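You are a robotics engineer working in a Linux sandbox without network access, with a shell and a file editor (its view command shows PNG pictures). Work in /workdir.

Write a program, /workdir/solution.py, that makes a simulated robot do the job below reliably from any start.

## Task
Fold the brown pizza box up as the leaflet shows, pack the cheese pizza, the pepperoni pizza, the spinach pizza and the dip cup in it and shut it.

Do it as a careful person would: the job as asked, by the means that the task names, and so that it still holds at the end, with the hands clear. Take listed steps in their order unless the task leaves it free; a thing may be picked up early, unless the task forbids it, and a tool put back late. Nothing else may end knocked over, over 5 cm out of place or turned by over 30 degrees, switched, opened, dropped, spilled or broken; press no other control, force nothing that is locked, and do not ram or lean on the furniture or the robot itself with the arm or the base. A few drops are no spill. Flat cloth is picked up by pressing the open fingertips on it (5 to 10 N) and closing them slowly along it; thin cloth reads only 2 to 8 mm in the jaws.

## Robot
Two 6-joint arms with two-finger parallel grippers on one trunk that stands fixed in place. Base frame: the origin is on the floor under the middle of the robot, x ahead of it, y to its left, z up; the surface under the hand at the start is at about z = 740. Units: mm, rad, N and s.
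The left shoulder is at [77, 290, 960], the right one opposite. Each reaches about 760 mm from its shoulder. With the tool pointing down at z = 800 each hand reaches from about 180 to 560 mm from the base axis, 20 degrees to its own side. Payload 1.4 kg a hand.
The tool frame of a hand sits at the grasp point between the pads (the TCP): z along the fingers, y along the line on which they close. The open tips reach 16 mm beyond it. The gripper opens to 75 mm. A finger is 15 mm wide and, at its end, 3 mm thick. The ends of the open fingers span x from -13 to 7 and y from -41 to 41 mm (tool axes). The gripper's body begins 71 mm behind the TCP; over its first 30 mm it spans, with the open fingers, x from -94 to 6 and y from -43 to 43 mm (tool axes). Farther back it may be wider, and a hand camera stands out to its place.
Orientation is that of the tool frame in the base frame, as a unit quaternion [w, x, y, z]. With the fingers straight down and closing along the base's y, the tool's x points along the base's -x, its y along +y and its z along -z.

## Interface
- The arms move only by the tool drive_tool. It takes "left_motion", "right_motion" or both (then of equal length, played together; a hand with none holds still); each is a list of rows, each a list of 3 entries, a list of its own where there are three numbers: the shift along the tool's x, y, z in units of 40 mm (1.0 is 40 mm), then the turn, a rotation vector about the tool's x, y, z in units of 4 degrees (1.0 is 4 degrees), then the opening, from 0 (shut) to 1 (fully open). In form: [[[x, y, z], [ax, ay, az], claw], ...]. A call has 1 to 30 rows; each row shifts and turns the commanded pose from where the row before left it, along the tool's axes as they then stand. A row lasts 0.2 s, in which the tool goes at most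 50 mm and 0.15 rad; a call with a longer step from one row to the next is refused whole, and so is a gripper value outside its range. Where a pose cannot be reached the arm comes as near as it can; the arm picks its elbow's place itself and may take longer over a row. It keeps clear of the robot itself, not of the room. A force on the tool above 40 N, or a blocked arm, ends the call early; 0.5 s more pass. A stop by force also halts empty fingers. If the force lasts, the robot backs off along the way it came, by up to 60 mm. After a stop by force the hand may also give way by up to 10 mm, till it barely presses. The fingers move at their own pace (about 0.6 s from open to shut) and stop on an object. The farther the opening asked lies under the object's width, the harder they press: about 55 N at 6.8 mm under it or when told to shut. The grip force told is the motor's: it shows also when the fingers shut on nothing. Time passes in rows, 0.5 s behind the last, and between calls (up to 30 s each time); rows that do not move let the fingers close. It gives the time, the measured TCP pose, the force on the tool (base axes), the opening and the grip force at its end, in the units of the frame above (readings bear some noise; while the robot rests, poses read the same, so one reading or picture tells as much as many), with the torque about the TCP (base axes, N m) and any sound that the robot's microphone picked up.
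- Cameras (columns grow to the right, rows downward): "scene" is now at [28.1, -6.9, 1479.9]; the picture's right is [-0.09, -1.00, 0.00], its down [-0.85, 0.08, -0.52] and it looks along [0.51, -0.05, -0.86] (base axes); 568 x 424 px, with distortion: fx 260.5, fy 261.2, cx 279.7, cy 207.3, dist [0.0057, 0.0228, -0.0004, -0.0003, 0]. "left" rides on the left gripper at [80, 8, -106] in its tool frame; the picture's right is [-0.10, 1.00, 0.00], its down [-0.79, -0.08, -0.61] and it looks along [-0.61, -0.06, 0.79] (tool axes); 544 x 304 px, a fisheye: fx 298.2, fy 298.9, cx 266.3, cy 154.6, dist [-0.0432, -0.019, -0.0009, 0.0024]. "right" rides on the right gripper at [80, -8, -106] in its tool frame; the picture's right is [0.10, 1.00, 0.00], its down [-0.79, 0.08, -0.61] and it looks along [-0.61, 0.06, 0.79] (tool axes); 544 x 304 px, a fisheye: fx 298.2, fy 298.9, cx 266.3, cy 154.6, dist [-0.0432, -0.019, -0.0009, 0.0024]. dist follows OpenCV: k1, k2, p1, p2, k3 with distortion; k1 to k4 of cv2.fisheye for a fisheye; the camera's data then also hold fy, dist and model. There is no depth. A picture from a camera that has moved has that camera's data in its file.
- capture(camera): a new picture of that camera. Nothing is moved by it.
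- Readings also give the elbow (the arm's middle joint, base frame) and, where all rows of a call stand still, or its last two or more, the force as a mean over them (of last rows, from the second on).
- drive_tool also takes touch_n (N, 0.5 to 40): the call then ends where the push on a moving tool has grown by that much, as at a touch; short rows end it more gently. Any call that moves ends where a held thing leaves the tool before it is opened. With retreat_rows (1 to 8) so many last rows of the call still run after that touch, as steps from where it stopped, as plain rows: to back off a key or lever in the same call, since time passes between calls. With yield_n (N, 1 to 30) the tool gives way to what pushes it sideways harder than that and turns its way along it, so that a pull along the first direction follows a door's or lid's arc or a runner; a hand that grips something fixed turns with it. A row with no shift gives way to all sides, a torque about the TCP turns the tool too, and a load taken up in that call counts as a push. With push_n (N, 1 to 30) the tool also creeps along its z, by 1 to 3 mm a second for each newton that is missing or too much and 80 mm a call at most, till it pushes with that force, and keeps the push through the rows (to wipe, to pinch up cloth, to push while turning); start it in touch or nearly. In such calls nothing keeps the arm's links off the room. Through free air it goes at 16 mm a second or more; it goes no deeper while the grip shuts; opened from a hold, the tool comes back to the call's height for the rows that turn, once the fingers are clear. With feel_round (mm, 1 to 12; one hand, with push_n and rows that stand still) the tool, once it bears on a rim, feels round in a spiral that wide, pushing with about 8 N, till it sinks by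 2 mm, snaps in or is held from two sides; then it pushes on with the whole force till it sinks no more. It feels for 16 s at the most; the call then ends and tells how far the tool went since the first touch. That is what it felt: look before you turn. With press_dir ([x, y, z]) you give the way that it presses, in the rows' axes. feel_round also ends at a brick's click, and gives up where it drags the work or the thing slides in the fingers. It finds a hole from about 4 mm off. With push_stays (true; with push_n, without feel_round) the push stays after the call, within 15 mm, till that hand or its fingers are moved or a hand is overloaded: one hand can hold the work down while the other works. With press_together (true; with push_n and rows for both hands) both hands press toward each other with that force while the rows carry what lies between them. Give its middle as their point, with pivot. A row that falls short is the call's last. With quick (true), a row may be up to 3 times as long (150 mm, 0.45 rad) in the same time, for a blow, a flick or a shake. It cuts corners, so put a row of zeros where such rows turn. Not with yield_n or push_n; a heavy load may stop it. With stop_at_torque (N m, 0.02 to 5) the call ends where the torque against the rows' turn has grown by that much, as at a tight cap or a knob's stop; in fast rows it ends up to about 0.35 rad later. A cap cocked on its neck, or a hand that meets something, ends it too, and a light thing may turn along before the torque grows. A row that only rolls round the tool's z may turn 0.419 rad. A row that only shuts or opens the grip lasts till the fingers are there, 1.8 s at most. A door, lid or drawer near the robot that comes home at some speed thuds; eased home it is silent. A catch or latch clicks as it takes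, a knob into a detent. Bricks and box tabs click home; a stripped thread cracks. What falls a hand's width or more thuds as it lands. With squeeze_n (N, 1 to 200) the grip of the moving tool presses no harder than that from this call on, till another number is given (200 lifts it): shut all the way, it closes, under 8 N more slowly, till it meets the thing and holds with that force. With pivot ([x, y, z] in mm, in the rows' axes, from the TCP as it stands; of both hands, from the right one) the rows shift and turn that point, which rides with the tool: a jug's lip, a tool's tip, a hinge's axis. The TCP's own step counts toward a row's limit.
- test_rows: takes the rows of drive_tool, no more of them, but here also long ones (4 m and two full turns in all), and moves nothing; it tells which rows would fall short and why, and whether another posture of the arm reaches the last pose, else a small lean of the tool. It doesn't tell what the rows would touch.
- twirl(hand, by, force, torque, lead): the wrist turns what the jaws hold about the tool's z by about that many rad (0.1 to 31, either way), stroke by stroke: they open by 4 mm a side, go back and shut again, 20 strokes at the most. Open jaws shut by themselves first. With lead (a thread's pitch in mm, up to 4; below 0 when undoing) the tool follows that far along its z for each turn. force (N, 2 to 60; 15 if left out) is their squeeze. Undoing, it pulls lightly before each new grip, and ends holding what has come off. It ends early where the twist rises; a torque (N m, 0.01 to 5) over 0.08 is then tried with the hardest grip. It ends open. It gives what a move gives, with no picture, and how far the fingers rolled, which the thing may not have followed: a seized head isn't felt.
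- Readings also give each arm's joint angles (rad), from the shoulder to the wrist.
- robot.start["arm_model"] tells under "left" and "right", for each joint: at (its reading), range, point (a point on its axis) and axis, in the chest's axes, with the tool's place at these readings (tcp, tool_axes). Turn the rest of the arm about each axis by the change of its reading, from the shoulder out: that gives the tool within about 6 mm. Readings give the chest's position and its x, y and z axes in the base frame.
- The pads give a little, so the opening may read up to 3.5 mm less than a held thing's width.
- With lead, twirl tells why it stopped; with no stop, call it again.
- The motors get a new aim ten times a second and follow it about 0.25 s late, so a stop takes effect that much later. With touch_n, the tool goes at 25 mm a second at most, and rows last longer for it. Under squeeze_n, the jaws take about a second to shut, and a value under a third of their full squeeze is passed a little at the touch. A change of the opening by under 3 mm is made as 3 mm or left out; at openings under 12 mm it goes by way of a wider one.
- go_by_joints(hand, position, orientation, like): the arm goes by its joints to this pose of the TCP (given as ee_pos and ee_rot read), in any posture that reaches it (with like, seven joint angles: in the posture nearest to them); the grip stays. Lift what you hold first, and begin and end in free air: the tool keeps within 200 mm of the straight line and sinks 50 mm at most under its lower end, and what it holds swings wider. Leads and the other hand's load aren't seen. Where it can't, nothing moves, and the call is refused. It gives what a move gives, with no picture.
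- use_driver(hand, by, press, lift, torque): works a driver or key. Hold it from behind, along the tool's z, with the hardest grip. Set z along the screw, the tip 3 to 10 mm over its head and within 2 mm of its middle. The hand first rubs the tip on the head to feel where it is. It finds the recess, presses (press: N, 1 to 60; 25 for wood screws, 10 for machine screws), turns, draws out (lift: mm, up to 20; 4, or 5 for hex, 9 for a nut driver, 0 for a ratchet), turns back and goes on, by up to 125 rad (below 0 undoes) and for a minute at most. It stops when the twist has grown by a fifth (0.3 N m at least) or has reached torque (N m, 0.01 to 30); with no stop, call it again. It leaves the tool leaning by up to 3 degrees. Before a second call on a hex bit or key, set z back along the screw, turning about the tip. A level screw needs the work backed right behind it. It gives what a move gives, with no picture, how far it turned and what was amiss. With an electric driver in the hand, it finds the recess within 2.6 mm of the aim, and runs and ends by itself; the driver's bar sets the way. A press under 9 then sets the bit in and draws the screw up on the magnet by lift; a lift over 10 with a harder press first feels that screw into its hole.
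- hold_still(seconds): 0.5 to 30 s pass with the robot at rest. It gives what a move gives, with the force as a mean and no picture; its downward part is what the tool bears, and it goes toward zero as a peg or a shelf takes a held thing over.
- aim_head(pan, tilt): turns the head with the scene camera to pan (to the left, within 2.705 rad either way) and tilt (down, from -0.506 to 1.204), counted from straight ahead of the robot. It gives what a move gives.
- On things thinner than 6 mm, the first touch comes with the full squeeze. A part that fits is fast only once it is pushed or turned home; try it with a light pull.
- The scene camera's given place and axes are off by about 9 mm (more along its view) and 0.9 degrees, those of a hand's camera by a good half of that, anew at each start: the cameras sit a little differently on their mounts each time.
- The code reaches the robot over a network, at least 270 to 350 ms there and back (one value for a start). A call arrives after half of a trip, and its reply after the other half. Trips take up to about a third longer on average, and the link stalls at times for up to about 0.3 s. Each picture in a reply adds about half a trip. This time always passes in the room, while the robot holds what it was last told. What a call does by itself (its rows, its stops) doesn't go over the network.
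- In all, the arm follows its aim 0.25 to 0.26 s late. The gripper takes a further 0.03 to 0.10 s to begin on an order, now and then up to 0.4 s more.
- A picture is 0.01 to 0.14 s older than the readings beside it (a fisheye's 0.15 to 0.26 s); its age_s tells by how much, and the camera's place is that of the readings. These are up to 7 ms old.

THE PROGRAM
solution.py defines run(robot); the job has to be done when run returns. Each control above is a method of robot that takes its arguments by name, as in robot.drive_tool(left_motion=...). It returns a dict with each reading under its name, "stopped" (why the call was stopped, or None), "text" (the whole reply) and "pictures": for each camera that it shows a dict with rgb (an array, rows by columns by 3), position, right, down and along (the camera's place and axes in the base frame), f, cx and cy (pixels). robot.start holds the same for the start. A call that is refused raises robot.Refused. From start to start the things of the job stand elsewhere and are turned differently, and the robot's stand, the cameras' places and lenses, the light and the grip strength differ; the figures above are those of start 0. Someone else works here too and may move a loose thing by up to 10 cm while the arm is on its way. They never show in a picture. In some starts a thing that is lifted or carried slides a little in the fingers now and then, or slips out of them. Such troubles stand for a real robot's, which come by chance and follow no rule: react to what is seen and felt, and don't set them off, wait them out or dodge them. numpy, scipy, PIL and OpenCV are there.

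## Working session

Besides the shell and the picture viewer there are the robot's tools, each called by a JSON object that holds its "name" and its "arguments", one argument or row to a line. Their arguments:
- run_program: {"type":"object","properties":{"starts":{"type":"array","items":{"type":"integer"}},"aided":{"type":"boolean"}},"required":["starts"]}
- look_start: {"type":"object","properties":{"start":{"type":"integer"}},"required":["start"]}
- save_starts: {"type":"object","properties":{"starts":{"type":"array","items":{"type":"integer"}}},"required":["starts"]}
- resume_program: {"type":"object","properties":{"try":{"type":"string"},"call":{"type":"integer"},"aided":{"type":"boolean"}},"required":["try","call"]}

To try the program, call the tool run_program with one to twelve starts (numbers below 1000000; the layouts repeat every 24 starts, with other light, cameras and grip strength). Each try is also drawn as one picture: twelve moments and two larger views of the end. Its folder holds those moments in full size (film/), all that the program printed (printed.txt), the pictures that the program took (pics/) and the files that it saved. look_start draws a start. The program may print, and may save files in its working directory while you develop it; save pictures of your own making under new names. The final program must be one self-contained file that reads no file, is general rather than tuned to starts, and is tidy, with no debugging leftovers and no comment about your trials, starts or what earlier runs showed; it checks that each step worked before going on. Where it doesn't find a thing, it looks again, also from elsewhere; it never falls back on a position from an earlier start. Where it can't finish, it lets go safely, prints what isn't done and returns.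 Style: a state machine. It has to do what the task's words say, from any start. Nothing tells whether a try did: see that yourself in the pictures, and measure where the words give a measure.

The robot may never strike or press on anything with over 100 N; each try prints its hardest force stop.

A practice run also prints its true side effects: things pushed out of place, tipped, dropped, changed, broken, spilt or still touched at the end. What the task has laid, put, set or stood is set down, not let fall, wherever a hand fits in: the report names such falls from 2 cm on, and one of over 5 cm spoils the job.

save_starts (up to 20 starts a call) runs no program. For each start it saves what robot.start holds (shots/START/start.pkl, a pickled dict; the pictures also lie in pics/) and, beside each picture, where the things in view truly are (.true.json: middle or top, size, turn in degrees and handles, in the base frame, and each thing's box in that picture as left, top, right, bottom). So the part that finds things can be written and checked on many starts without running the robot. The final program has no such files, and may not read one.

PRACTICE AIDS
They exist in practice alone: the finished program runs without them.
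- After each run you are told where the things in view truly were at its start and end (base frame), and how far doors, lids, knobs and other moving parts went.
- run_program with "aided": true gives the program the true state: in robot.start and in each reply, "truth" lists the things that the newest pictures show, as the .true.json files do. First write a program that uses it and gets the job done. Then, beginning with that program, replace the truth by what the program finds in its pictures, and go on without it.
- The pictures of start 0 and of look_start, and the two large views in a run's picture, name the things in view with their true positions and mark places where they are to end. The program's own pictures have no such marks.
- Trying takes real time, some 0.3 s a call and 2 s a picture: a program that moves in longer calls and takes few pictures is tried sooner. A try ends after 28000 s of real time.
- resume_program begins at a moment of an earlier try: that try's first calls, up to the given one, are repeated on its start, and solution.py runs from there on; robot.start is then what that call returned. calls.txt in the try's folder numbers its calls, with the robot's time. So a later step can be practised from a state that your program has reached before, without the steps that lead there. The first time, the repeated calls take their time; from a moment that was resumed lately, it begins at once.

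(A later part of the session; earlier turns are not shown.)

{"name": "run_program", "arguments": {
  "starts": [1,3,6,7,10,13,21,22],
  "aided": true
}}

```text
start 1: the program ran to its end; ended at 1800 s after 603 calls; force stops 0; side effects: none; picture: runs/085_start1/film.png
truly, at the start (base frame, mm): brown pizza box middle [479.0, -20.0, 741.0], turned 19.0 degrees; cheese pizza middle [494.0, 480.0, 760.0], turned 90.0 degrees; brown pizza box inside top [479.0, -18.0, 743.0], turned 19.0 degrees; pepperoni pizza middle [490.0, -421.0, 760.0], turned 26.0 degrees; spinach pizza middle [394.0, 481.0, 760.0], turned 170.0 degrees; dip cup middle [513.0, -324.0, 762.0], turned -14.0 degrees; brown pizza box left lid wing middle [303.0, 173.0, 741.0], turned to 0.0 degrees (shut 90.0, open 0.0); brown pizza box lid middle [404.0, 204.0, 741.0], turned to 0.0 degrees (shut 90.0, open 0.0); brown pizza box left side middle [370.0, -57.0, 741.0], turned to 0.0 degrees (shut 90.0, open 0.0); brown pizza box left front ear middle [409.0, -173.0, 741.0], turned to -0.0 degrees (shut 90.0, open 0.0); brown pizza box left back ear middle [332.0, 57.0, 741.0], turned to 0.0 degrees (shut 90.0, open 0.0); brown pizza box back wall middle [441.0, 95.0, 741.0], turned to -0.0 degrees (shut 90.0, open 0.0); brown pizza box lid flap middle [369.0, 309.0, 741.0], turned to 0.0 degrees (shut 90.0, open 0.0); brown pizza box right lid wing middle [504.0, 241.0, 741.0], turned to 0.0 degrees (shut 90.0, open 0.0); brown pizza box front wall middle [518.0, -134.0, 741.0], turned to -0.0 degrees (shut 90.0, open 0.0); brown pizza box right back ear middle [551.0, 131.0, 741.0], turned to 0.0 degrees (shut 90.0, open 0.0)
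truly, at the end (base frame, mm): brown pizza box middle [415.0, -95.0, 741.0], turned 9.0 degrees; cheese pizza middle [364.0, -56.0, 751.0], turned 43.0 degrees; brown pizza box inside top [414.0, -94.0, 743.0], turned 9.0 degrees; pepperoni pizza middle [376.0, -138.0, 751.0], turned 81.0 degrees; spinach pizza middle [444.0, -44.0, 751.0], turned 172.0 degrees; dip cup middle [455.0, -123.0, 753.0], turned 131.0 degrees; serving board middle [444.0, 480.0, 746.0], turned 90.0 degrees; serving board middle [501.0, -373.0, 746.0], turned -14.0 degrees; brown pizza box lid flap middle [373.0, 180.0, 897.0], turned to 65.8 degrees (shut 90.0, open 0.0); brown pizza box left front ear middle [367.0, -197.0, 766.0], turned to 89.6 degrees (shut 90.0, open 0.0); brown pizza box wall top middle [429.0, -188.0, 790.0], turned to 79.7 degrees (shut 90.0, open 0.0); brown pizza box front wall middle [429.0, -191.0, 766.0], turned to 89.5 degrees (shut 90.0, open 0.0); brown pizza box inner wall middle [428.0, -184.0, 767.0], turned to 99.3 degrees (shut 90.0, open 0.0)
truly, parts that move: brown pizza box left lid wing turns from 90 (shut) to 0 (open) degrees: 0 at the start, 0 to 172 on the way, 103.4 at the end; brown pizza box lid turns from 90 (shut) to 0 (open) degrees: 0 at the start, 0 to 19.9 on the way, 4.9 at the end; brown pizza box left side turns from 90 (shut) to 0 (open) degrees: 0 at the start, 0 to 147 on the way, 89.2 at the end; brown pizza box left front ear turns from 90 (shut) to 0 (open) degrees: -0 at the start, -29.3 to 149.5 on the way, 89.6 at the end; brown pizza box left back ear turns from 90 (shut) to 0 (open) degrees: 0 at the start, -29.3 to 152.4 on the way, 90.9 at the end; brown pizza box back wall turns from 90 (shut) to 0 (open) degrees: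 -0 at the start, -0.4 to 89.7 on the way, 32.4 at the end; brown pizza box lid flap turns from 90 (shut) to 0 (open) degrees: 0 at the start, 0 to 111.6 on the way, 65.8 at the end; brown pizza box right lid wing turns from 90 (shut) to 0 (open) degrees: 0 at the start, 0 to 172 on the way, 103.4 at the end
[6 calibrate] [47 shift] [67 shift] [87 side] got 91/91 -27/-26 -28/-26
[127 side] got 90/88 -13/-14 -13/-14
[160 ear] got 91/87 91/91
[188 ear] got 91/89 88/88
[215 front] got 52/52 55/57 4/2
[253 tuck] #269 heard: click, click
got 90/90 77/80 92/99
[284 ear] got 84/83
[311 ear] got 93/91
[338 wing] got 104/104
[377 wing] got 75/71
[412 wing] got 105/104
[444 flap] got 69/66
[482 pack] pack: the fingers have missed the cheese pizza
[497 pack] [515 pack] [533 pack] [551 pack] [568 lid] got 9/32 60/5
[603 lid] Traceback (most recent call last):
  File "solution.py", line 1890, in make_fold
    plan = getattr(self, self.fold.plan)()
  File "solution.py", line 1986, in plan_lid
    options = [(abs(lean) / 12, hand, Lid(rig.box).lift(sign, lean)) for hand in rig.hands for lean in (0, -14, 14) for sign in (1, -1)]
                                      ~~~~~~~~~~~~~~~~~^^^^^^^^^^^^
  File "solution.py", line 1235, in lift
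    strokes = [[pinch(start, .6, 30), pinch(start, .6)], [pinch(start)] * 4, [pinch(slope) for slope in np.linspace(start, 58, 12)[1:]],
              ~~~~~~~~~~~~~~~~~~~~~~~~~~~~~~~~~~~~~~~~~~~~~~~~~~~~~~~~~~~~~~~~~~~~~~~~~~~~~~~~~~~~~~~~~~~~~~~~~~~~~~~~~~~~~~~~~~~~~~~~~~
               [pinch(slope) for slope in (46, 34, 22)] + [pinch(20, .5)] * 2 + [pinch(20, .5, 35)]] * (self.slope < 14)
               ~~~~~~~~~~~~~~~~~~~~~~~~~~~~~~~~~~~~~~~~~~~~~~~~~~~~~~~~~~~~~~~~~~~~~~~~~~~~~~~~~~~~~~^~~~~~~~~~~~~~~~~~~
TypeError: can't multiply sequence by non-int of type 'numpy.bool'

start 3: the program ran to its end; ended at 1800 s after 604 calls; force stops 0; side effects: none; picture: runs/085_start3/film.png
truly, at the start (base frame, mm): brown pizza box middle [499.0, 74.0, 741.0], turned 4.0 degrees; cheese pizza middle [417.0, 507.0, 760.0], turned -29.0 degrees; brown pizza box inside top [498.0, 75.0, 743.0], turned 4.0 degrees; pepperoni pizza middle [495.0, -275.0, 760.0], turned 155.0 degrees; spinach pizza middle [466.0, 595.0, 760.0], turned 51.0 degrees; dip cup middle [405.0, -317.0, 762.0], turned 115.0 degrees; brown pizza box left back ear middle [375.0, 186.0, 741.0], turned to 0.0 degrees (shut 90.0, open 0.0); brown pizza box left lid wing middle [376.0, 305.0, 741.0], turned to 0.0 degrees (shut 90.0, open 0.0); brown pizza box back wall middle [490.0, 194.0, 741.0], turned to -0.0 degrees (shut 90.0, open 0.0); brown pizza box left side middle [383.0, 66.0, 741.0], turned to 0.0 degrees (shut 90.0, open 0.0); brown pizza box lid middle [482.0, 309.0, 741.0], turned to 0.0 degrees (shut 90.0, open 0.0); serving board middle [450.0, -296.0, 746.0], turned 115.0 degrees; brown pizza box lid flap middle [475.0, 420.0, 741.0], turned to 0.0 degrees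 (shut 90.0, open 0.0); brown pizza box right lid wing middle [588.0, 320.0, 741.0], turned to 0.0 degrees (shut 90.0, open 0.0); brown pizza box right back ear middle [605.0, 202.0, 741.0], turned to 0.0 degrees (shut 90.0, open 0.0); brown pizza box left front ear middle [392.0, -57.0, 741.0], turned to -0.0 degrees (shut 90.0, open 0.0)
truly, at the end (base frame, mm): brown pizza box middle [406.0, -78.0, 742.0], turned -1.0 degrees; cheese pizza middle [417.0, 507.0, 760.0], turned -29.0 degrees; brown pizza box inside top [406.0, -76.0, 743.0], turned -1.0 degrees; pepperoni pizza middle [495.0, -275.0, 760.0], turned 155.0 degrees; spinach pizza middle [466.0, 595.0, 760.0], turned 51.0 degrees; dip cup middle [405.0, -317.0, 762.0], turned 115.0 degrees; serving board middle [441.0, 551.0, 746.0], turned -29.0 degrees; serving board middle [450.0, -296.0, 746.0], turned 115.0 degrees; brown pizza box lid flap middle [414.0, 270.0, 742.0], turned to 0.1 degrees (shut 90.0, open 0.0); brown pizza box wall top middle [404.0, -171.0, 789.0], turned to 92.4 degrees (shut 90.0, open 0.0); brown pizza box front wall middle [404.0, -174.0, 766.0], turned to 89.4 degrees (shut 90.0, open 0.0); brown pizza box inner wall middle [404.0, -167.0, 766.0], turned to 86.7 degrees (shut 90.0, open 0.0); brown pizza box left lid wing middle [305.0, 164.0, 742.0], turned to 0.1 degrees (shut 90.0, open 0.0)
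truly, parts that move: brown pizza box left back ear turns from 90 (shut) to 0 (open) degrees: 0 at the start, -62.8 to 150 on the way, 89.3 at the end; brown pizza box left lid wing turns from 90 (shut) to 0 (open) degrees: 0 at the start, 0 to 0.3 on the way, 0.1 at the end; brown pizza box back wall turns from 90 (shut) to 0 (open) degrees: -0 at the start, -0.3 to -0 on the way, -0 at the end; brown pizza box left side turns from 90 (shut) to 0 (open) degrees: 0 at the start, 0 to 155.9 on the way, 90.8 at the end; brown pizza box lid turns from 90 (shut) to 0 (open) degrees: 0 at the start, 0 to 0.3 on the way, 0 at the end; brown pizza box lid flap turns from 90 (shut) to 0 (open) degrees: 0 at the start, 0 to 0.1 on the way, 0.1 at the end; brown pizza box right lid wing turns from 90 (shut) to 0 (open) degrees: 0 at the start, 0 to 172 on the way, 102.9 at the end; brown pizza box right back ear turns from 90 (shut) to 0 (open) degrees: 0 at the start, -70.9 to 133.8 on the way, 78.2 at the end
[6 calibrate] [47 shift] [68 side] got 93/95 -41/-40 -42/-40
[108 side] got 93/93 -35/-35 -32/-35
[142 ear] got 87/84 91/92
[169 ear] got 89/88 92/92
[196 front] got 52/52 60/48 0/14
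[231 tuck] #246 heard: click, click
got 90/89 59/89 91/90
[263 shift] [281 tuck] got 91/89 80/90 79/89
[310 seat] [322 ear] got 78/78
[348 seat] [360 ear] got 91/90
[386 seat] [397 wing] got 105/104
[440 seat] [452 wing] make_fold: the finger has slipped off the card
got 7/0
[481 wing] make_fold: the finger has slipped off the card
got 6/0
[509 wing] make_fold: the finger has slipped off the card
got 6/0
[539 wing] make_fold: the finger has slipped off the card
got 5/0
[569 wing] make_fold: the finger has slipped off the card
got 5/0
[598 give_up] Not finished: the near wing is not folded, nothing is packed and the box is not shut
[604 None]

start 6: the program ran to its end; ended at 2440 s after 832 calls; force stops 1, the hardest at 42 N; side effects: none; picture: runs/085_start6/film.png
truly, at the start (base frame, mm): brown pizza box middle [503.0, -32.0, 741.0], turned -16.0 degrees; cheese pizza middle [511.0, 449.0, 760.0], turned 54.0 degrees; brown pizza box inside top [503.0, -30.0, 743.0], turned -16.0 degrees; pepperoni pizza middle [588.0, -313.0, 760.0], turned 142.0 degrees; spinach pizza middle [430.0, 508.0, 760.0], turned 134.0 degrees; dip cup middle [490.0, -334.0, 762.0], turned 102.0 degrees; brown pizza box left front ear middle [358.0, -118.0, 741.0], turned to -0.0 degrees (shut 90.0, open 0.0); brown pizza box left side middle [392.0, 0.0, 741.0], turned to 0.0 degrees (shut 90.0, open 0.0); brown pizza box wall top middle [462.0, -174.0, 741.0], turned to -0.0 degrees (shut 90.0, open 0.0); brown pizza box front wall middle [470.0, -148.0, 741.0], turned to -0.0 degrees (shut 90.0, open 0.0); brown pizza box inner wall middle [455.0, -200.0, 741.0], turned to 0.0 degrees (shut 90.0, open 0.0); serving board middle [471.0, 478.0,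 746.0], turned 54.0 degrees; brown pizza box left back ear middle [425.0, 115.0, 741.0], turned to 0.0 degrees (shut 90.0, open 0.0); brown pizza box right front ear middle [580.0, -181.0, 741.0], turned to -0.0 degrees (shut 90.0, open 0.0); serving board middle [539.0, -324.0, 746.0], turned 102.0 degrees; brown pizza box back wall middle [536.0, 84.0, 741.0], turned to -0.0 degrees (shut 90.0, open 0.0)
truly, at the end (base frame, mm): brown pizza box middle [433.0, -49.0, 741.0], turned -1.0 degrees; cheese pizza middle [391.0, -7.0, 751.0], turned 3.0 degrees; brown pizza box inside top [434.0, -47.0, 743.0], turned -1.0 degrees; pepperoni pizza middle [390.0, -83.0, 751.0], turned -82.0 degrees; spinach pizza middle [471.0, -8.0, 751.0], turned 123.0 degrees; dip cup middle [472.0, -84.0, 753.0], turned -128.0 degrees; serving board middle [471.0, 478.0, 746.0], turned 54.0 degrees; brown pizza box lid flap middle [437.0, 278.0, 791.0], turned to 75.1 degrees (shut 90.0, open 0.0); serving board middle [539.0, -324.0, 746.0], turned 102.0 degrees; brown pizza box left lid wing middle [353.0, 187.0, 775.0], turned to 103.5 degrees (shut 90.0, open 0.0); brown pizza box lid middle [436.0, 186.0, 757.0], turned to 9.5 degrees (shut 90.0, open 0.0)
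truly, parts that move: brown pizza box left front ear turns from 90 (shut) to 0 (open) degrees: -0 at the start, -35.1 to 151 on the way, 89.6 at the end; brown pizza box left side turns from 90 (shut) to 0 (open) degrees: 0 at the start, -0.1 to 148.3 on the way, 90 at the end; brown pizza box wall top turns from 90 (shut) to 0 (open) degrees: -0 at the start, -0.1 to 98.1 on the way, 79.7 at the end; brown pizza box front wall turns from 90 (shut) to 0 (open) degrees: -0 at the start, -1.1 to 90.6 on the way, 89.5 at the end; brown pizza box inner wall turns from 90 (shut) to 0 (open) degrees: 0 at the start, 0 to 110.9 on the way, 99.3 at the end; brown pizza box left back ear turns from 90 (shut) to 0 (open) degrees: 0 at the start, -35.1 to 149.8 on the way, 7.6 at the end; brown pizza box right front ear turns from 90 (shut) to 0 (open) degrees: -0 at the start, -69 to 144.6 on the way, 89.6 at the end; brown pizza box back wall turns from 90 (shut) to 0 (open) degrees: -0 at the start, -0.1 to 0.2 on the way, -0 at the end
[6 calibrate] [47 shift] [67 side] make_fold: the finger has slipped off the card
got 1/0 1/1 2/0
[101 shift] [122 side] make_fold: the finger has slipped off the card
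got 1/0 1/1 2/0
[157 shift] [176 side] make_fold: the finger has slipped off the card
got 1/0 2/1 1/0
[210 side] got 93/94 -40/-38 -39/-38
[249 shift] [269 side] got 89/88 -19/-18 -18/-18
[302 shift] [324 side] make_fold: the box is not where it was
got 89/88 -19/-18 -19/-18
[347 ear] got 95/93 91/92
[375 ear] got 92/90 88/89
[402 front] got 52/52 59/56 0/2
[438 tuck] #454 heard: click, click
got 91/90 75/80 95/100
[469 ear] #487 the right forearm leant on something, up to 13 N
got 83/83
[499 ear] got 91/89
[526 wing] got 103/104
[564 wing] got 55/56
[597 wing] got 68/72
[631 wing] got 105/104
[662 flap] got 71/75
[697 shift] [715 pack] [733 pack] [751 pack] [769 pack] [786 lid] [786 make_room] [786 shift] [805 lid] make_fold: a move ended early: stopped in row 13 (right hand): the force on the tool passed its limit at 42 N (the readings are from after the stop); the commanded pose is now the measured one
got 0/0 9/10
[832 lid] Traceback (most recent call last):
  File "solution.py", line 1890, in make_fold
    plan = getattr(self, self.fold.plan)()
  File "solution.py", line 1986, in plan_lid
    options = [(abs(lean) / 12, hand, Lid(rig.box).lift(sign, lean)) for hand in rig.hands for lean in (0, -14, 14) for sign in (1, -1)]
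                                      ~~~~~~~~~~~~~~~~~^^^^^^^^^^^^
  File "solution.py", line 1235, in lift
    strokes = [[pinch(start, .6, 30), pinch(start, .6)], [pinch(start)] * 4, [pinch(slope) for slope in np.linspace(start, 58, 12)[1:]],
              ~~~~~~~~~~~~~~~~~~~~~~~~~~~~~~~~~~~~~~~~~~~~~~~~~~~~~~~~~~~~~~~~~~~~~~~~~~~~~~~~~~~~~~~~~~~~~~~~~~~~~~~~~~~~~~~~~~~~~~~~~~
               [pinch(slope) for slope in (46, 34, 22)] + [pinch(20, .5)] * 2 + [pinch(20, .5, 35)]] * (self.slope < 14)
               ~~~~~~~~~~~~~~~~~~~~~~~~~~~~~~~~~~~~~~~~~~~~~~~~~~~~~~~~~~~~~~~~~~~~~~~~~~~~~~~~~~~~~~^~~~~~~~~~~~~~~~~~~
TypeError: can't multiply sequence by non-int of type 'numpy.bool'

start 7: the program ran to its end; ended at 2073 s after 706 calls; force stops 0; side effects: none; picture: runs/085_start7/film.png
truly, at the start (base frame, mm): brown pizza box middle [450.0, 131.0, 741.0], turned 35.0 degrees; cheese pizza middle [500.0, 495.0, 760.0], turned 63.0 degrees; brown pizza box inside top [449.0, 132.0, 743.0], turned 35.0 degrees; pepperoni pizza middle [542.0, -323.0, 760.0], turned -34.0 degrees; spinach pizza middle [411.0, 540.0, 760.0], turned 143.0 degrees; dip cup middle [638.0, -296.0, 762.0], turned -74.0 degrees; brown pizza box back wall middle [381.0, 230.0, 741.0], turned to -0.0 degrees (shut 90.0, open 0.0); brown pizza box lid middle [315.0, 325.0, 741.0], turned to -0.0 degrees (shut 90.0, open 0.0); brown pizza box left back ear middle [287.0, 164.0, 741.0], turned to 0.0 degrees (shut 90.0, open 0.0); brown pizza box left lid wing middle [227.0, 268.0, 741.0], turned to 0.0 degrees (shut 90.0, open 0.0); brown pizza box left side middle [355.0, 65.0, 741.0], turned to 0.0 degrees (shut 90.0, open 0.0); brown pizza box right back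 ear middle [476.0, 295.0, 741.0], turned to 0.0 degrees (shut 90.0, open 0.0); brown pizza box right lid wing middle [401.0, 388.0, 741.0], turned to 0.0 degrees (shut 90.0, open 0.0); brown pizza box left front ear middle [425.0, -36.0, 741.0], turned to -0.0 degrees (shut 90.0, open 0.0); brown pizza box lid flap middle [252.0, 416.0, 741.0], turned to 0.0 degrees (shut 90.0, open 0.0); brown pizza box right side middle [545.0, 197.0, 741.0], turned to 0.0 degrees (shut 90.0, open 0.0)
truly, at the end (base frame, mm): brown pizza box middle [397.0, -41.0, 741.0], turned 0.0 degrees; cheese pizza middle [358.0, -2.0, 751.0], turned 52.0 degrees; brown pizza box inside top [397.0, -40.0, 743.0], turned 0.0 degrees; pepperoni pizza middle [440.0, -81.0, 751.0], turned 102.0 degrees; spinach pizza middle [357.0, -7.0, 767.0], turned 70.0 degrees; dip cup middle [441.0, -2.0, 753.0], turned -54.0 degrees; serving board middle [456.0, 517.0, 746.0], turned 63.0 degrees; brown pizza box lid flap middle [396.0, 212.0, 920.0], turned to 72.1 degrees (shut 90.0, open 0.0); serving board middle [590.0, -310.0, 746.0], turned -74.0 degrees; brown pizza box left lid wing middle [313.0, 145.0, 853.0], turned to 103.2 degrees (shut 90.0, open 0.0); brown pizza box lid middle [396.0, 157.0, 837.0], turned to 5.8 degrees (shut 90.0, open 0.0); brown pizza box wall top middle [398.0, -135.0, 790.0], turned to 87.3 degrees (shut 90.0, open 0.0)
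truly, parts that move: brown pizza box back wall turns from 90 (shut) to 0 (open) degrees: -0 at the start, -0.1 to 90.6 on the way, 39.6 at the end; brown pizza box lid turns from 90 (shut) to 0 (open) degrees: -0 at the start, -0 to 21 on the way, 5.8 at the end; brown pizza box left back ear turns from 90 (shut) to 0 (open) degrees: 0 at the start, -67.7 to 154.7 on the way, 91.7 at the end; brown pizza box left lid wing turns from 90 (shut) to 0 (open) degrees: 0 at the start, 0 to 172 on the way, 103.2 at the end; brown pizza box left side turns from 90 (shut) to 0 (open) degrees: 0 at the start, 0 to 157.4 on the way, 89.1 at the end; brown pizza box right back ear turns from 90 (shut) to 0 (open) degrees: 0 at the start, -63.6 to 140.7 on the way, 85.5 at the end; brown pizza box right lid wing turns from 90 (shut) to 0 (open) degrees: 0 at the start, 0 to 172 on the way, 103.4 at the end; brown pizza box left front ear turns from 90 (shut) to 0 (open) degrees: -0 at the start, -67.7 to 151.1 on the way, 89.6 at the end
[6 calibrate] [47 shift] [66 shift] [86 side] make_fold: the finger has slipped off the card
got 1/0 0/0 1/0
[119 shift] [138 side] make_fold: the finger has slipped off the card
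got 1/0 0/0 2/0
[173 side] got 92/93 -36/-34 -35/-34
[212 shift] [231 shift] [252 side] got 95/94 -40/-38 -36/-38
[285 ear] got 87/84 92/92
[314 ear] got 91/90 91/92
[342 front] got 51/52 63/46 0/15
[377 tuck] #392 heard: click, click
got 91/89 94/87 73/92
[409 ear] got 82/84
[436 ear] got 91/92
[464 wing] got 104/104
[503 wing] got 104/104
[537 flap] got 71/72
[570 pack] [588 pack] pack: the cheese pizza is not found
[598 pack] [607 pack] pack: the pepperoni pizza is not found
[617 pack] [635 pack] [653 pack] [669 lid] got 31/40 15/6
[706 lid] Traceback (most recent call last):
  File "solution.py", line 1890, in make_fold
    plan = getattr(self, self.fold.plan)()
  File "solution.py", line 1986, in plan_lid
    options = [(abs(lean) / 12, hand, Lid(rig.box).lift(sign, lean)) for hand in rig.hands for lean in (0, -14, 14) for sign in (1, -1)]
                                      ~~~~~~~~~~~~~~~~~^^^^^^^^^^^^
  File "solution.py", line 1235, in lift
    strokes = [[pinch(start, .6, 30), pinch(start, .6)], [pinch(start)] * 4, [pinch(slope) for slope in np.linspace(start, 58, 12)[1:]],
              ~~~~~~~~~~~~~~~~~~~~~~~~~~~~~~~~~~~~~~~~~~~~~~~~~~~~~~~~~~~~~~~~~~~~~~~~~~~~~~~~~~~~~~~~~~~~~~~~~~~~~~~~~~~~~~~~~~~~~~~~~~
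               [pinch(slope) for slope in (46, 34, 22)] + [pinch(20, .5)] * 2 + [pinch(20, .5, 35)]] * (self.slope < 14)
               ~~~~~~~~~~~~~~~~~~~~~~~~~~~~~~~~~~~~~~~~~~~~~~~~~~~~~~~~~~~~~~~~~~~~~~~~~~~~~~~~~~~~~~^~~~~~~~~~~~~~~~~~~
TypeError: can't multiply sequence by non-int of type 'numpy.bool'

start 10: the program ran to its end; ended at 2068 s after 656 calls; force stops 0; side effects: none; picture: runs/085_start10/film.png
truly, at the start (base frame, mm): brown pizza box middle [379.0, -66.0, 741.0], turned 11.0 degrees; cheese pizza middle [440.0, 418.0, 760.0], turned 7.0 degrees; brown pizza box inside top [379.0, -64.0, 743.0], turned 11.0 degrees; pepperoni pizza middle [405.0, -429.0, 760.0], turned -26.0 degrees; spinach pizza middle [429.0, 517.0, 760.0], turned 87.0 degrees; dip cup middle [496.0, -388.0, 762.0], turned -66.0 degrees; brown pizza box front wall middle [402.0, -184.0, 741.0], turned to -0.0 degrees (shut 90.0, open 0.0); brown pizza box left front ear middle [289.0, -208.0, 741.0], turned to -0.0 degrees (shut 90.0, open 0.0); brown pizza box wall top middle [408.0, -211.0, 741.0], turned to -0.0 degrees (shut 90.0, open 0.0); brown pizza box inner wall middle [413.0, -237.0, 741.0], turned to 0.0 degrees (shut 90.0, open 0.0); serving board middle [435.0, 467.0, 746.0], turned 7.0 degrees; brown pizza box left side middle [265.0, -88.0, 741.0], turned to 0.0 degrees (shut 90.0, open 0.0); brown pizza box right front ear middle [516.0, -163.0, 741.0], turned to -0.0 degrees (shut 90.0, open 0.0); brown pizza box right side middle [492.0, -43.0, 741.0], turned to 0.0 degrees (shut 90.0, open 0.0); brown pizza box lid flap middle [312.0, 275.0, 741.0], turned to 0.0 degrees (shut 90.0, open 0.0); serving board middle [450.0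, -408.0, 746.0], turned -66.0 degrees
truly, at the end (base frame, mm): brown pizza box middle [383.0, -92.0, 741.0], turned 1.0 degrees; cheese pizza middle [340.0, -50.0, 751.0], turned -50.0 degrees; brown pizza box inside top [383.0, -90.0, 743.0], turned 1.0 degrees; pepperoni pizza middle [342.0, -128.0, 751.0], turned 41.0 degrees; spinach pizza middle [420.0, -49.0, 751.0], turned -78.0 degrees; dip cup middle [424.0, -129.0, 753.0], turned -58.0 degrees; serving board middle [435.0, 467.0, 746.0], turned 7.0 degrees; serving board middle [450.0, -408.0, 746.0], turned -66.0 degrees; brown pizza box wall top middle [384.0, -185.0, 790.0], turned to 79.9 degrees (shut 90.0, open 0.0); brown pizza box front wall middle [384.0, -189.0, 766.0], turned to 89.5 degrees (shut 90.0, open 0.0); brown pizza box inner wall middle [384.0, -182.0, 767.0], turned to 99.1 degrees (shut 90.0, open 0.0); brown pizza box lid flap middle [384.0, -177.0, 771.0], turned to 87.4 degrees (shut 90.0, open 0.0)
truly, parts that move: brown pizza box front wall turns from 90 (shut) to 0 (open) degrees: -0 at the start, -1 to 90.6 on the way, 89.5 at the end; brown pizza box left front ear turns from 90 (shut) to 0 (open) degrees: -0 at the start, -52.2 to 149.5 on the way, 89.6 at the end; brown pizza box wall top turns from 90 (shut) to 0 (open) degrees: -0 at the start, -0 to 98.8 on the way, 79.9 at the end; brown pizza box inner wall turns from 90 (shut) to 0 (open) degrees: 0 at the start, 0 to 110.5 on the way, 99.1 at the end; brown pizza box left side turns from 90 (shut) to 0 (open) degrees: 0 at the start, 0 to 152.7 on the way, 91.3 at the end; brown pizza box right front ear turns from 90 (shut) to 0 (open) degrees: -0 at the start, -51.5 to 151 on the way, 89.6 at the end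; brown pizza box right side turns from 90 (shut) to 0 (open) degrees: 0 at the start, 0 to 152.6 on the way, 89.1 at the end; brown pizza box lid flap turns from 90 (shut) to 0 (open) degrees: 0 at the start, 0 to 120.1 on the way, 87.4 at the end
[6 calibrate] [48 shift] [67 side] got 92/91 -25/-26 -28/-26
[105 side] got 92/91 -28/-28 -28/-28
[142 ear] got 93/90 89/91
[170 ear] got 93/89 92/92
[198 front] got 49/52 65/57 1/2
[233 tuck] #250 heard: click, click
got 88/90 83/80 95/99
[266 ear] make_fold: a move ended early: left hand out of reach, approached as far as the arm can: row 4 (row 4: the arm would meet the other arm; short by 8.0 mm and 0.017 rad)
got 82/81
[295 ear] got 92/88
[322 wing] got 102/104
[363 wing] make_fold: the finger has slipped off the card
got 5/3
[395 wing] make_fold: the finger has slipped off the card
got 18/19
[426 wing] make_fold: the finger has slipped off the card
got 30/32
[453 wing] got 108/104
[485 flap] got 71/71
[517 pack] [535 pack] [552 pack] [570 pack] [586 lid] got 39/40 15/14
[620 shut] got 92/87 87/92 62/87
[656 finish] The box is folded, packed and shut.
[656 None]

start 13: the program ran to its end; ended at 2210 s after 709 calls; force stops 1, the hardest at 40 N; side effects: none; picture: runs/085_start13/film.png
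truly, at the start (base frame, mm): brown pizza box middle [415.0, -120.0, 741.0], turned 16.0 degrees; cheese pizza middle [473.0, 366.0, 760.0], turned 41.0 degrees; brown pizza box inside top [414.0, -118.0, 743.0], turned 16.0 degrees; pepperoni pizza middle [462.0, -565.0, 760.0], turned 25.0 degrees; spinach pizza middle [407.0, 441.0, 760.0], turned 121.0 degrees; dip cup middle [488.0, -468.0, 762.0], turned -15.0 degrees; brown pizza box left front ear middle [337.0, -270.0, 741.0], turned to -0.0 degrees (shut 90.0, open 0.0); brown pizza box left side middle [304.0, -152.0, 741.0], turned to 0.0 degrees (shut 90.0, open 0.0); brown pizza box front wall middle [448.0, -236.0, 741.0], turned to -0.0 degrees (shut 90.0, open 0.0); brown pizza box wall top middle [455.0, -263.0, 741.0], turned to -0.0 degrees (shut 90.0, open 0.0); serving board middle [440.0, 404.0, 746.0], turned 41.0 degrees; brown pizza box inner wall middle [463.0, -288.0, 741.0], turned to 0.0 degrees (shut 90.0, open 0.0); brown pizza box left back ear middle [271.0, -36.0, 741.0], turned to 0.0 degrees (shut 90.0, open 0.0); brown pizza box lid flap middle [319.0, 214.0, 741.0], turned to 0.0 degrees (shut 90.0, open 0.0); brown pizza box back wall middle [381.0, -4.0, 741.0], turned to -0.0 degrees (shut 90.0, open 0.0); brown pizza box right front ear middle [559.0, -206.0, 741.0], turned to -0.0 degrees (shut 90.0, open 0.0)
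truly, at the end (base frame, mm): brown pizza box middle [376.0, -88.0, 741.0], turned 0.0 degrees; serving board middle [475.0, -516.0, 746.0], turned -15.0 degrees; serving board middle [440.0, 404.0, 746.0], turned 41.0 degrees; brown pizza box wall top middle [376.0, -182.0, 790.0], turned to 88.4 degrees (shut 90.0, open 0.0); brown pizza box front wall middle [376.0, -185.0, 766.0], turned to 89.4 degrees (shut 90.0, open 0.0); brown pizza box lid flap middle [376.0, -173.0, 777.0], turned to 88.5 degrees (shut 90.0, open 0.0); brown pizza box inner wall middle [376.0, -178.0, 766.0], turned to 90.8 degrees (shut 90.0, open 0.0)
truly, parts that move: brown pizza box left front ear turns from 90 (shut) to 0 (open) degrees: -0 at the start, -23.3 to 150 on the way, 89.6 at the end; brown pizza box left side turns from 90 (shut) to 0 (open) degrees: 0 at the start, 0 to 144.5 on the way, 89.4 at the end; brown pizza box front wall turns from 90 (shut) to 0 (open) degrees: -0 at the start, -0 to 90.6 on the way, 89.4 at the end; brown pizza box wall top turns from 90 (shut) to 0 (open) degrees: -0 at the start, -0 to 98.3 on the way, 88.4 at the end; brown pizza box inner wall turns from 90 (shut) to 0 (open) degrees: 0 at the start, 0 to 110.7 on the way, 90.8 at the end; brown pizza box left back ear turns from 90 (shut) to 0 (open) degrees: 0 at the start, -23.3 to 146.4 on the way, 89.4 at the end; brown pizza box lid flap turns from 90 (shut) to 0 (open) degrees: 0 at the start, 0 to 114.3 on the way, 88.5 at the end; brown pizza box back wall turns from 90 (shut) to 0 (open) degrees: -0 at the start, -0.3 to 90.5 on the way, 87.3 at the end
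[6 calibrate] [47 shift] [66 side] got 94/94 -37/-39 -40/-39
[105 side] make_fold: a move ended early: stopped in row 5 (right hand): the force on the tool passed its limit at 40 N (the readings are from after the stop); the commanded pose is now the measured one
got 20/14 1/0 1/0
[134 side] got 87/86 -10/-10 -10/-10
[167 ear] got 94/92 93/92
[196 ear] got 91/90 87/86
[224 front] got 50/52 61/47 0/15
[260 tuck] #273 heard: click, click
got 90/89 76/88 94/91
[290 ear] got 86/84
[316 ear] got 89/87
[343 wing] got 103/104
[380 wing] make_fold: the finger has slipped off the card
got 2/0
[410 wing] make_fold: the finger has slipped off the card
got 2/0
[438 wing] got 63/61
[476 wing] got 104/104
[507 flap] got 67/67
[544 pack] [562 pack] [580 pack] [598 pack] [615 lid] [615 make_room] [615 shift] [636 lid] got 38/40 12/10
[671 shut] got 86/87 91/91 62/88
[709 finish] The box is folded, packed and shut.
[709 None]

start 21: the program ran to its end; ended at 1795 s after 600 calls; force stops 0; side effects: none; picture: runs/085_start21/film.png
truly, at the start (base frame, mm): brown pizza box middle [492.0, -14.0, 741.0], turned 167.0 degrees; cheese pizza middle [494.0, 420.0, 760.0], turned 104.0 degrees; brown pizza box inside top [492.0, -16.0, 743.0], turned 167.0 degrees; pepperoni pizza middle [419.0, -482.0, 760.0], turned -36.0 degrees; spinach pizza middle [397.0, 395.0, 760.0], turned -176.0 degrees; dip cup middle [516.0, -458.0, 762.0], turned -76.0 degrees; brown pizza box right back ear middle [353.0, -106.0, 741.0], turned to 0.0 degrees (shut 90.0, open 0.0); brown pizza box right lid wing middle [336.0, -224.0, 741.0], turned to 0.0 degrees (shut 90.0, open 0.0); brown pizza box back wall middle [465.0, -132.0, 741.0], turned to -0.0 degrees (shut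 90.0, open 0.0); brown pizza box lid middle [440.0, -244.0, 741.0], turned to 0.0 degrees (shut 90.0, open 0.0); brown pizza box right front ear middle [407.0, 131.0, 741.0], turned to -0.0 degrees (shut 90.0, open 0.0); brown pizza box right side middle [379.0, 12.0, 741.0], turned to 0.0 degrees (shut 90.0, open 0.0); brown pizza box lid flap middle [415.0, -353.0, 741.0], turned to 0.0 degrees (shut 90.0, open 0.0); brown pizza box left lid wing middle [542.0, -271.0, 741.0], turned to 0.0 degrees (shut 90.0, open 0.0); brown pizza box left back ear middle [578.0, -157.0, 741.0], turned to 0.0 degrees (shut 90.0, open 0.0); brown pizza box front wall middle [519.0, 104.0, 741.0], turned to -0.0 degrees (shut 90.0, open 0.0)
truly, at the end (base frame, mm): brown pizza box middle [402.0, 71.0, 741.0], turned 180.0 degrees; serving board middle [468.0, -470.0, 746.0], turned -76.0 degrees; serving board middle [445.0, 407.0, 746.0], turned 104.0 degrees; brown pizza box right front ear middle [340.0, 165.0, 766.0], turned to 89.6 degrees (shut 90.0, open 0.0); brown pizza box wall top middle [402.0, 165.0, 790.0], turned to 79.8 degrees (shut 90.0, open 0.0); brown pizza box front wall middle [402.0, 168.0, 766.0], turned to 89.5 degrees (shut 90.0, open 0.0); brown pizza box inner wall middle [402.0, 161.0, 767.0], turned to 99.2 degrees (shut 90.0, open 0.0); brown pizza box lid flap middle [402.0, 156.0, 765.0], turned to 85.8 degrees (shut 90.0, open 0.0)
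truly, parts that move: brown pizza box right back ear turns from 90 (shut) to 0 (open) degrees: 0 at the start, -54.4 to 152 on the way, 89.4 at the end; brown pizza box right lid wing turns from 90 (shut) to 0 (open) degrees: 0 at the start, 0 to 172 on the way, 103 at the end; brown pizza box back wall turns from 90 (shut) to 0 (open) degrees: -0 at the start, -0.3 to 90.5 on the way, 87.5 at the end; brown pizza box lid turns from 90 (shut) to 0 (open) degrees: 0 at the start, 0 to 94 on the way, 94 at the end; brown pizza box right front ear turns from 90 (shut) to 0 (open) degrees: -0 at the start, -54.4 to 148.7 on the way, 89.6 at the end; brown pizza box right side turns from 90 (shut) to 0 (open) degrees: 0 at the start, 0 to 153.5 on the way, 89.5 at the end; brown pizza box lid flap turns from 90 (shut) to 0 (open) degrees: 0 at the start, 0 to 117.7 on the way, 85.8 at the end; brown pizza box left lid wing turns from 90 (shut) to 0 (open) degrees: 0 at the start, 0 to 172 on the way, 103.1 at the end
[6 calibrate] [47 shift] [70 side] [70 make_room] [70 shift] [90 side] got 91/92 -30/-29 -29/-29
[129 side] got 91/91 -29/-28 -27/-28
[162 ear] got 90/89 92/92
[190 ear] got 90/89 91/91
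[218 front] got 53/52 60/57 0/2
[254 tuck] #270 heard: click, click
got 91/90 76/80 95/100
[286 ear] got 80/80
[312 ear] got 90/90
[337 wing] got 103/104
[377 wing] got 105/104
[408 flap] got 70/69
[441 pack] [458 pack] [476 pack] [494 pack] [511 lid] [511 make_room] [511 shift] [531 lid] got 42/38 14/16
[566 shut] got 87/88 91/94 66/86
[600 finish] The box is folded, packed and shut.
[600 None]

start 22: the program ran to its end; ended at 2633 s after 898 calls; force stops 1, the hardest at 43 N; side effects: none; picture: runs/085_start22/film.png
truly, at the start (base frame, mm): brown pizza box middle [389.0, -41.0, 741.0], turned -6.0 degrees; cheese pizza middle [390.0, 484.0, 760.0], turned -13.0 degrees; brown pizza box inside top [390.0, -39.0, 743.0], turned -6.0 degrees; pepperoni pizza middle [436.0, -376.0, 760.0], turned -164.0 degrees; spinach pizza middle [413.0, 581.0, 760.0], turned 67.0 degrees; dip cup middle [396.0, -468.0, 762.0], turned 156.0 degrees; brown pizza box left front ear middle [262.0, -152.0, 741.0], turned to -0.0 degrees (shut 90.0, open 0.0); serving board middle [402.0, 532.0, 746.0], turned -13.0 degrees; brown pizza box front wall middle [377.0, -161.0, 741.0], turned to -0.0 degrees (shut 90.0, open 0.0); brown pizza box wall top middle [375.0, -189.0, 741.0], turned to -0.0 degrees (shut 90.0, open 0.0); brown pizza box left side middle [274.0, -30.0, 741.0], turned to 0.0 degrees (shut 90.0, open 0.0); brown pizza box inner wall middle [372.0, -215.0, 741.0], turned to 0.0 degrees (shut 90.0, open 0.0); brown pizza box right front ear middle [492.0, -174.0, 741.0], turned to -0.0 degrees (shut 90.0, open 0.0); brown pizza box right side middle [505.0, -53.0, 741.0], turned to 0.0 degrees (shut 90.0, open 0.0); brown pizza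 box left back ear middle [286.0, 90.0, 741.0], turned to 0.0 degrees (shut 90.0, open 0.0); brown pizza box back wall middle [401.0, 79.0, 741.0], turned to -0.0 degrees (shut 90.0, open 0.0)
truly, at the end (base frame, mm): brown pizza box middle [403.0, 14.0, 741.0], turned 1.0 degrees; cheese pizza middle [360.0, 40.0, 751.0], turned -54.0 degrees; brown pizza box inside top [403.0, 16.0, 743.0], turned 1.0 degrees; pepperoni pizza middle [365.0, -21.0, 751.0], turned -102.0 degrees; spinach pizza middle [443.0, 43.0, 751.0], turned 21.0 degrees; dip cup middle [443.0, -22.0, 753.0], turned 178.0 degrees; serving board middle [402.0, 532.0, 746.0], turned -13.0 degrees; serving board middle [416.0, -422.0, 746.0], turned 156.0 degrees
truly, parts that move: brown pizza box left front ear turns from 90 (shut) to 0 (open) degrees: -0 at the start, -71.3 to 148.6 on the way, 89.6 at the end; brown pizza box front wall turns from 90 (shut) to 0 (open) degrees: -0 at the start, -0 to 90.6 on the way, 89.4 at the end; brown pizza box wall top turns from 90 (shut) to 0 (open) degrees: -0 at the start, -0 to 98.2 on the way, 90.6 at the end; brown pizza box left side turns from 90 (shut) to 0 (open) degrees: 0 at the start, 0 to 158.5 on the way, 91.6 at the end; brown pizza box inner wall turns from 90 (shut) to 0 (open) degrees: 0 at the start, 0 to 110.5 on the way, 88.6 at the end; brown pizza box right front ear turns from 90 (shut) to 0 (open) degrees: -0 at the start, -69.9 to 142.3 on the way, 89.6 at the end; brown pizza box right side turns from 90 (shut) to 0 (open) degrees: 0 at the start, 0 to 158.1 on the way, 91.6 at the end; brown pizza box left back ear turns from 90 (shut) to 0 (open) degrees: 0 at the start, -71.2 to 147.4 on the way, 89.5 at the end
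[5 calibrate] [46 side] got 94/94 -38/-39 -38/-39
[85 side] make_fold: the finger has slipped off the card
got 3/3 1/0 3/0
[117 side] got 94/95 -40/-40 -39/-40
[150 ear] got 96/92 90/92
[179 shift] [199 ear] got 97/95 92/92
[227 shift] [247 shift] [267 front] got 51/52 51/47 13/15
[304 shift] [325 shift] [345 tuck] #358 heard: click, click
got 87/89 73/89 95/90
[375 ear] got 80/78
[401 ear] got 91/88
[428 wing] got 104/104
[470 shift] [488 shift] [507 shift] [527 wing] make_fold: the finger has slipped off the card
got 34/33
[559 wing] got 105/104
[591 shift] [611 flap] got 64/62
[646 shift] [667 pack] [685 pack] [702 pack] [720 pack] [736 lid] [736 make_room] [736 shift] [757 lid] [757 make_room] [757 shift] [778 lid] got 35/26 29/40
[813 shut] shut: a move ended early: stopped in row 3 (left hand): the force on the tool passed its limit at 43 N (the readings are from after the stop); the commanded pose is now the measured one
got 48/48 48/48 67/63
[836 shut] got 49/47 46/49 50/47
[865 shut] got 86/88 94/94 53/86
[898 finish] The box is folded, packed and shut.
[898 None]
```

```bash
cd /workdir; cat dev/tr.sh; cat dev/w.sh; ls runs/085_start3 | head -20; dev/tr.sh 085_start3 397 530 | cut -c1-200
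```

```text
#!/bin/bash
# tr.sh run from to : compact TRUE trace
grep "TRUE\|==" /workdir/runs/$1/detail.txt | grep -v "{}" | awk -F'[# ]' -v a=$2 -v b=$3 '$2>=a && $2<=b' | sed "s/TRUE \[[^]]*\] [0-9]* //; s/'//g; s/front ear/fe/g; s/back ear/be/g; s/ side/ s/g; s/near /n/g; s/far /f/g; s/front wall/W/g; s/wall top/T/g; s/inner wall/I/g; s/: / /g; s/,//g" | tr '\n' ' ' | sed 's/#[0-9]* ==/\n==/g; s/#[0-9]* stroke//g; s/  */ /g' | cut -c1-${W:-500}; echo
#!/bin/bash
# w.sh run from to : working hand's lines only
awk -F'[# ]' -v a=$2 -v b=$3 '$2>=a && $2<=b' /workdir/runs/$1/detail.txt | grep -v "fit \|whereab\|press \|withdraw\|let_up\|look_from\|place \|{}\|== \|${4:-zzz}" | grep -v "f \[[^]]*-\(28\|20\|18\|16\|15\)\. *\] load" | sed "s/TRUE \[[^]]*\] [0-9]* //; s/\[ */[/g; s/  */ /g; s/\. / /g; s/\.\]/]/g; s/ \]/]/g; s/ bend / /; s/ aim / /; s/ stroke / /; s/'//g; s/ F \[[^]]*\]//; s/-0 /0 /g" | cut -c1-${W:-150}
calls.txt
ck0006.pkl
ck0047.pkl
ck0068.pkl
ck0108.pkl
ck0142.pkl
ck0169.pkl
ck0196.pkl
ck0231.pkl
ck0263.pkl
ck0281.pkl
ck0310.pkl
ck0322.pkl
ck0348.pkl
ck0360.pkl
ck0386.pkl
ck0397.pkl
ck0440.pkl
ck0452.pkl
ck0481.pkl

== wing t=1183 #426 over {nbe 90 fwing 172} 
== seat t=1308 
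== wing t=1334 #481 {I 87 T 92} 
== wing t=1426 
== wing t=1518 
```

```bash
cd /workdir; w(){ awk -F'[# ]' -v a=$2 -v b=$3 '$2>=a && $2<=b' runs/$1/detail.txt | grep -v "fit \|whereab\|withdraw\|let_up\|look_from\|place " | sed "s/\[ */[/g; s/  */ /g; s/\. / /g; s/\.\]/]/g; s/ \]/]/g; s/ bend / /; s/ aim / /; s/-0 /0 /g" | cut -c1-170; }; w 085_start3 397 420; echo; w 085_start3 452 475; echo;  w 085_start3 481 500
```

```text
#397 == wing t=1183
#397 team 3.3 left [135.7 265 0] [-0.19, 0.02, -0.98] holder [-35 250 3] [0.17, 0.52, -0.84]
#399 land r [-35 250 8] off [1.8 -1.3 2.9] f [0 0 0] load [1.9 3.7 -5.1] F [-3.6 -5 2.4] w 0.9 
#400 land r [-35 250 2] off [2.1 -1.2 4.9] f [0 0 0] load [2.9 5.1 -8.4] F [-2 -3.1 3.6] w 0.9 
#401 land r [-35 250 0.3] off [2.6 -1 6.3] f [0 0 0] load [3.6 6.1 -10.5] F [-0.9 -0.6 4.2] w 0.9 
#402 land r [-35 250 -1.4] off [3.5 0.6 7.5] f [0 0 0] load [3.2 5.5 -10.2] F [-3.2 -5.9 5.7] w 0.7 
#403 press r [-35.2 249.8 5.6] off [-1.9 -4.8 -7.9] f [0 0 -27] load [-4.5 -5.4 -15.9] F [0.1 -0.5 18.3] w 0.0 
#404 bear_down r [-35.2 249.8 1.6] off [-1.8 -5.3 -4.8] f [0 0 -27] load [-1.6 -1.3 -23.1] F [-1.2 -1.6 24.9] w 0.0 
#405 bear_down r [-35.2 249.8 0.1] off [-1.5 -6.4 -5.1] f [0 0 -27] load [-1.8 -1.2 -22.9] F [-3 -3.2 24.9] w 0.0 
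#406 bear_down r [-35.2 249.8 -1.5] off [-2.3 -6.8 -6.1] f [0 0 -27] load [-1.7 -1.4 -22.3] F [-3.4 -2.9 24.5] w 0.0 
#409 land l [135.7 265 5] off [-1.4 -2.4 0.3] f [0 0 0] load [0 1 0.5] F [-1.5 -0.2 1.7] w 74.8 
#410 land l [135.7 265 -1] off [-1.1 -2.4 0.8] f [0 0 0] load [0.2 0.8 -0.3] F [-1.4 0 2.4] w 74.8 
#411 land l [135.7 265 -2.7] off [-1.6 -1.9 0.6] f [0 0 0] load [0.3 0.6 -0.6] F [-8 1 3] w 74.8 
#412 land l [135.7 265 -4.4] off [-1.6 -1.8 2] f [0 0 0] load [0.8 0.1 -2.7] F [-8 0.7 4.1] w 74.8 
#413 land l [135.7 265 -6.1] off [-1.4 -1.7 3.5] f [0 0 0] load [1 -0.4 -4.5] F [1.7 -0.4 8.7] w 74.8 
#414 l [135.7 264.9 -2.3] off [-2.5 -2.8 -0.7] f [0 0 -7] load [0.4 1.2 -5.7] F [-7.2 1.4 7.7] w 74.8 
#414 r [-35.2 249.8 -1.5] off [-2 -6.7 -5.9] f [0 0 -27] load [-1.6 -1.1 -22.8] F [-3 -3.8 26] w 0.0 
#415 l [127.7 264.9 -2.3] off [-9 -5.3 -3.1] f [-22 -2 -7] load [-20.8 0.7 -3.5] F [19.1 1.1 10.5] w 75.0 
#415 r [-35.2 249.8 -1.5] off [5.3 -5.2 -1.4] f [13.2 1.2 -27] load [9.9 0.3 -22.6] F [-14.7 -5.3 27.3] w 0.7 
#416 l [134.7 264.9 13] off [-2.7 -1 1] f [0 0 0] load [0.2 0.1 -2] F [-3.5 1.1 0.7] w 74.8 
#416 r [-35.2 249.8 -1.5] off [-1.9 -7 -6.7] f [0 0 -27] load [-2.1 -1.7 -21.3] F [-3.6 -4.7 25.7] w 0.0 
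#417 l [136.1 264.9 -2.3] off [-5.6 1.2 -0.6] f [0 0 -7] load [0.5 -0.2 -6.6] F [-1.7 0.7 7] w 74.8 
#417 r [-35.2 249.8 -1.5] off [-1.8 -7 -6.6] f [0 0 -27] load [-2.1 -1.6 -21.4] F [-2.7 -3.8 25.5] w 0.0 
#418 l [127.2 264.9 -2.3] off [-3.4 -1.3 -2.7] f [-12 -1.1 -7] load [-11.8 -0.2 -5.3] F [11.3 2.1 10.3] w 75.0 
#418 r [-35.2 249.8 -1.5] off [2.3 -5.9 -3.8] f [7.2 0.7 -27] load [5 0.3 -22.9] F [-9.1 -4.8 26.8] w 0.2 
#419 l [118.1 264.9 17.1] off [-1.8 -2.4 -2.6] f [-9.5 -0.9 7.1] load [-8.3 0.2 8.6] F [13.1 1.6 -4.4] w 75.0 
#419 r [-35.2 249.8 -1.5] off [1.3 -7.1 -3.7] f [5.7 0.6 -27] load [4.1 0.8 -24.5] F [-7.4 -1.8 26.2] w 0.2 
#420 l [96.8 264.9 27.8] off [-3.8 -2.2 -0.9] f [-7.6 -0.9 3.1] load [-6.7 0.1 3] F [3 1.7 0.6] w 55.0 
#420 r [-35.2 249.8 -1.5] off [0.1 -7.4 -5.2] f [4.5 0.5 -27] load [2.3 -0.5 -22.7] F [-6.5 -2.6 26] w 0.2 

#452 == wing t=1334
#452 team 3.8 right [-135.7 265 -6.5] [0.19, 0.48, -0.86] holder [35 270 3] [-0.25, -0.25, -0.94]
#454 land l [35 270 8] off [-1.3 1.7 1] f [0 0 0] load [-0.1 -0.6 -1.6] F [-0.7 0.2 1.8] w 0.0 
#455 land l [35 270 2] off [-2 1.9 1.1] f [0 0 0] load [0.1 -0.7 -1.8] F [-2.8 0.6 2.5] w 0.0 
#456 land l [35 270 0.3] off [-2 1.8 2.2] f [0 0 0] load [-0.1 -0.7 -3.5] F [-0.1 0.3 5.1] w 0.0 
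#457 press l [35 270 2.5] off [-1.2 1.7 -3.1] f [0 0 -27] load [0.4 -0.3 -21.7] F [-0.9 -0.1 22.7] w 0.0 
#458 bear_down l [35 270 0.1] off [-2.1 2 -1.5] f [0 0 -27] load [0.4 -0.4 -24] F [0.3 0.1 26.8] w 0.0 
#462 r [-135.7 265 -6.5] off [0.7 0.3 4.6] f [0 0 0] load [0.4 3.4 -8.3] F [0.2 -0.4 2] w 75.0 
#462 l [35 270 0.1] off [-2.9 1.6 -1.5] f [0 0 -27] load [0.4 -0.3 -23.9] F [0.1 -1.2 26.6] w 0.0 
#463 r [-127.7 265 -6.5] off [6.8 1.9 7.6] f [12 0.4 3] load [11 4.5 -9] F [-14.1 -8.3 -1.7] w 75.0 
#463 l [35 270 0.1] off [-7.4 0.9 -2.5] f [-7.2 -0.2 -27] load [-5.6 0 -20.7] F [5.6 -1 27.2] w 0.0 
#464 r [-118.2 265 19.3] off [33.2 12.9 15.2] f [9.5 0.3 7.1] load [0.8 -0.6 1.8] F [0 0.6 -2.2] w 75.0 
#464 l [35 270 0.1] off [-6.5 1.4 -1.9] f [-5.7 -0.2 -27] load [-4.7 -0.3 -22.4] F [3.4 -1.1 26.6] w 0.0 
#465 r [-118.2 265 19.3] off [4.1 2.7 4.6] f [0 0 0] load [-0.4 2.1 -5.8] F [-3.2 -6.9 0.4] w 75.0 
#465 l [35 270 0.1] off [-2.3 1.2 -1.1] f [0 0 -27] load [0.5 -0.3 -24.9] F [0.5 -1.3 25.8] w 0.0 

#481 got 7/0
#481 TRUE [405 -74 -1] 0 {'inner wall': 87, 'wall top': 92}
#481 == wing t=1426
#481 team 4.2 left [-135.7 290 -6.5] [0.19, 0.01, -0.98] holder [35 270 3] [0.17, 0.63, -0.75]
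#483 land r [35 270 8] off [0.4 -2.2 2.7] f [0 0 0] load [-0.1 1.3 -1.2] F [-3.9 -2.6 2.3] w 0.0 
#484 land r [35 270 2] off [0.1 -0.9 4.9] f [0 0 0] load [0.6 2.2 -2.3] F [-7.3 -8.7 6.1] w 0.0 
#485 press r [34.9 269.8 6.2] off [-4 -4.2 -9.6] f [0 0 -27] load [-1.2 -3.8 -21.6] F [0.6 0.6 21.2] w 0.0 
#486 bear_down r [34.9 269.8 3.4] off [-4.3 -4.1 -7.8] f [0 0 -27] load [-1 -3.1 -22.9] F [-2.7 -3.1 24.8] w 0.0 
#487 bear_down r [34.9 269.8 1.8] off [-4.2 -4.3 -6.7] f [0 0 -27] load [-0.6 -2.1 -23.7] F [-2.9 -2.6 25.1] w 0.0 
#488 bear_down r [34.9 269.8 0.5] off [-4.5 -4.5 -6.7] f [0 0 -27] load [-0.5 -1.9 -23.6] F [-2.6 -3 25.5] w 0.0 
#491 l [-135.7 290 -6.5] off [-0.9 0.4 0.3] f [0 0 0] load [1.2 -3.6 -14.2] F [0.5 0.2 3.3] w 74.5 
#491 r [34.9 269.8 0.5] off [-4.6 -4.3 -6.4] f [0 0 -27] load [-0.5 -1.7 -24.4] F [-2.9 -2.8 25.8] w 0.0 
#492 l [-127.7 290 -6.5] off [2.2 -0.8 1.9] f [12 -1.5 3] load [12.9 -3.2 -5.7] F [-15 4.4 3.1] w 75.0 
#492 r [34.9 269.8 0.5] off [-8.6 -3.6 -9.9] f [-7.2 0.9 -27] load [-6.6 -1.9 -21.2] F [1.1 -6.4 25.8] w 0.0 
#493 l [-118.2 290 19.3] off [49.4 -9 12.3] f [9.5 -1.3 7.1] load [-1.7 0.2 3.5] F [0.5 -0.7 -3.6] w 74.5 
#493 r [34.9 269.8 0.5] off [-7.5 -3.5 -8.9] f [-5.7 0.8 -27] load [-5.4 -1.5 -22.9] F [-0.3 -5.3 24.8] w 0.0 
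#494 l [-118.2 290 19.3] off [2.8 -1.2 0.3] f [0 0 0] load [-1.2 1.4 4] F [1.3 -0.6 0.6] w 74.5 
#494 r [34.9 269.8 0.5] off [-4.6 -4.9 -8.2] f [0 0 -27] load [-0.2 -0.5 -25.4] F [-3.9 -5.1 26.8] w 0.0 
```

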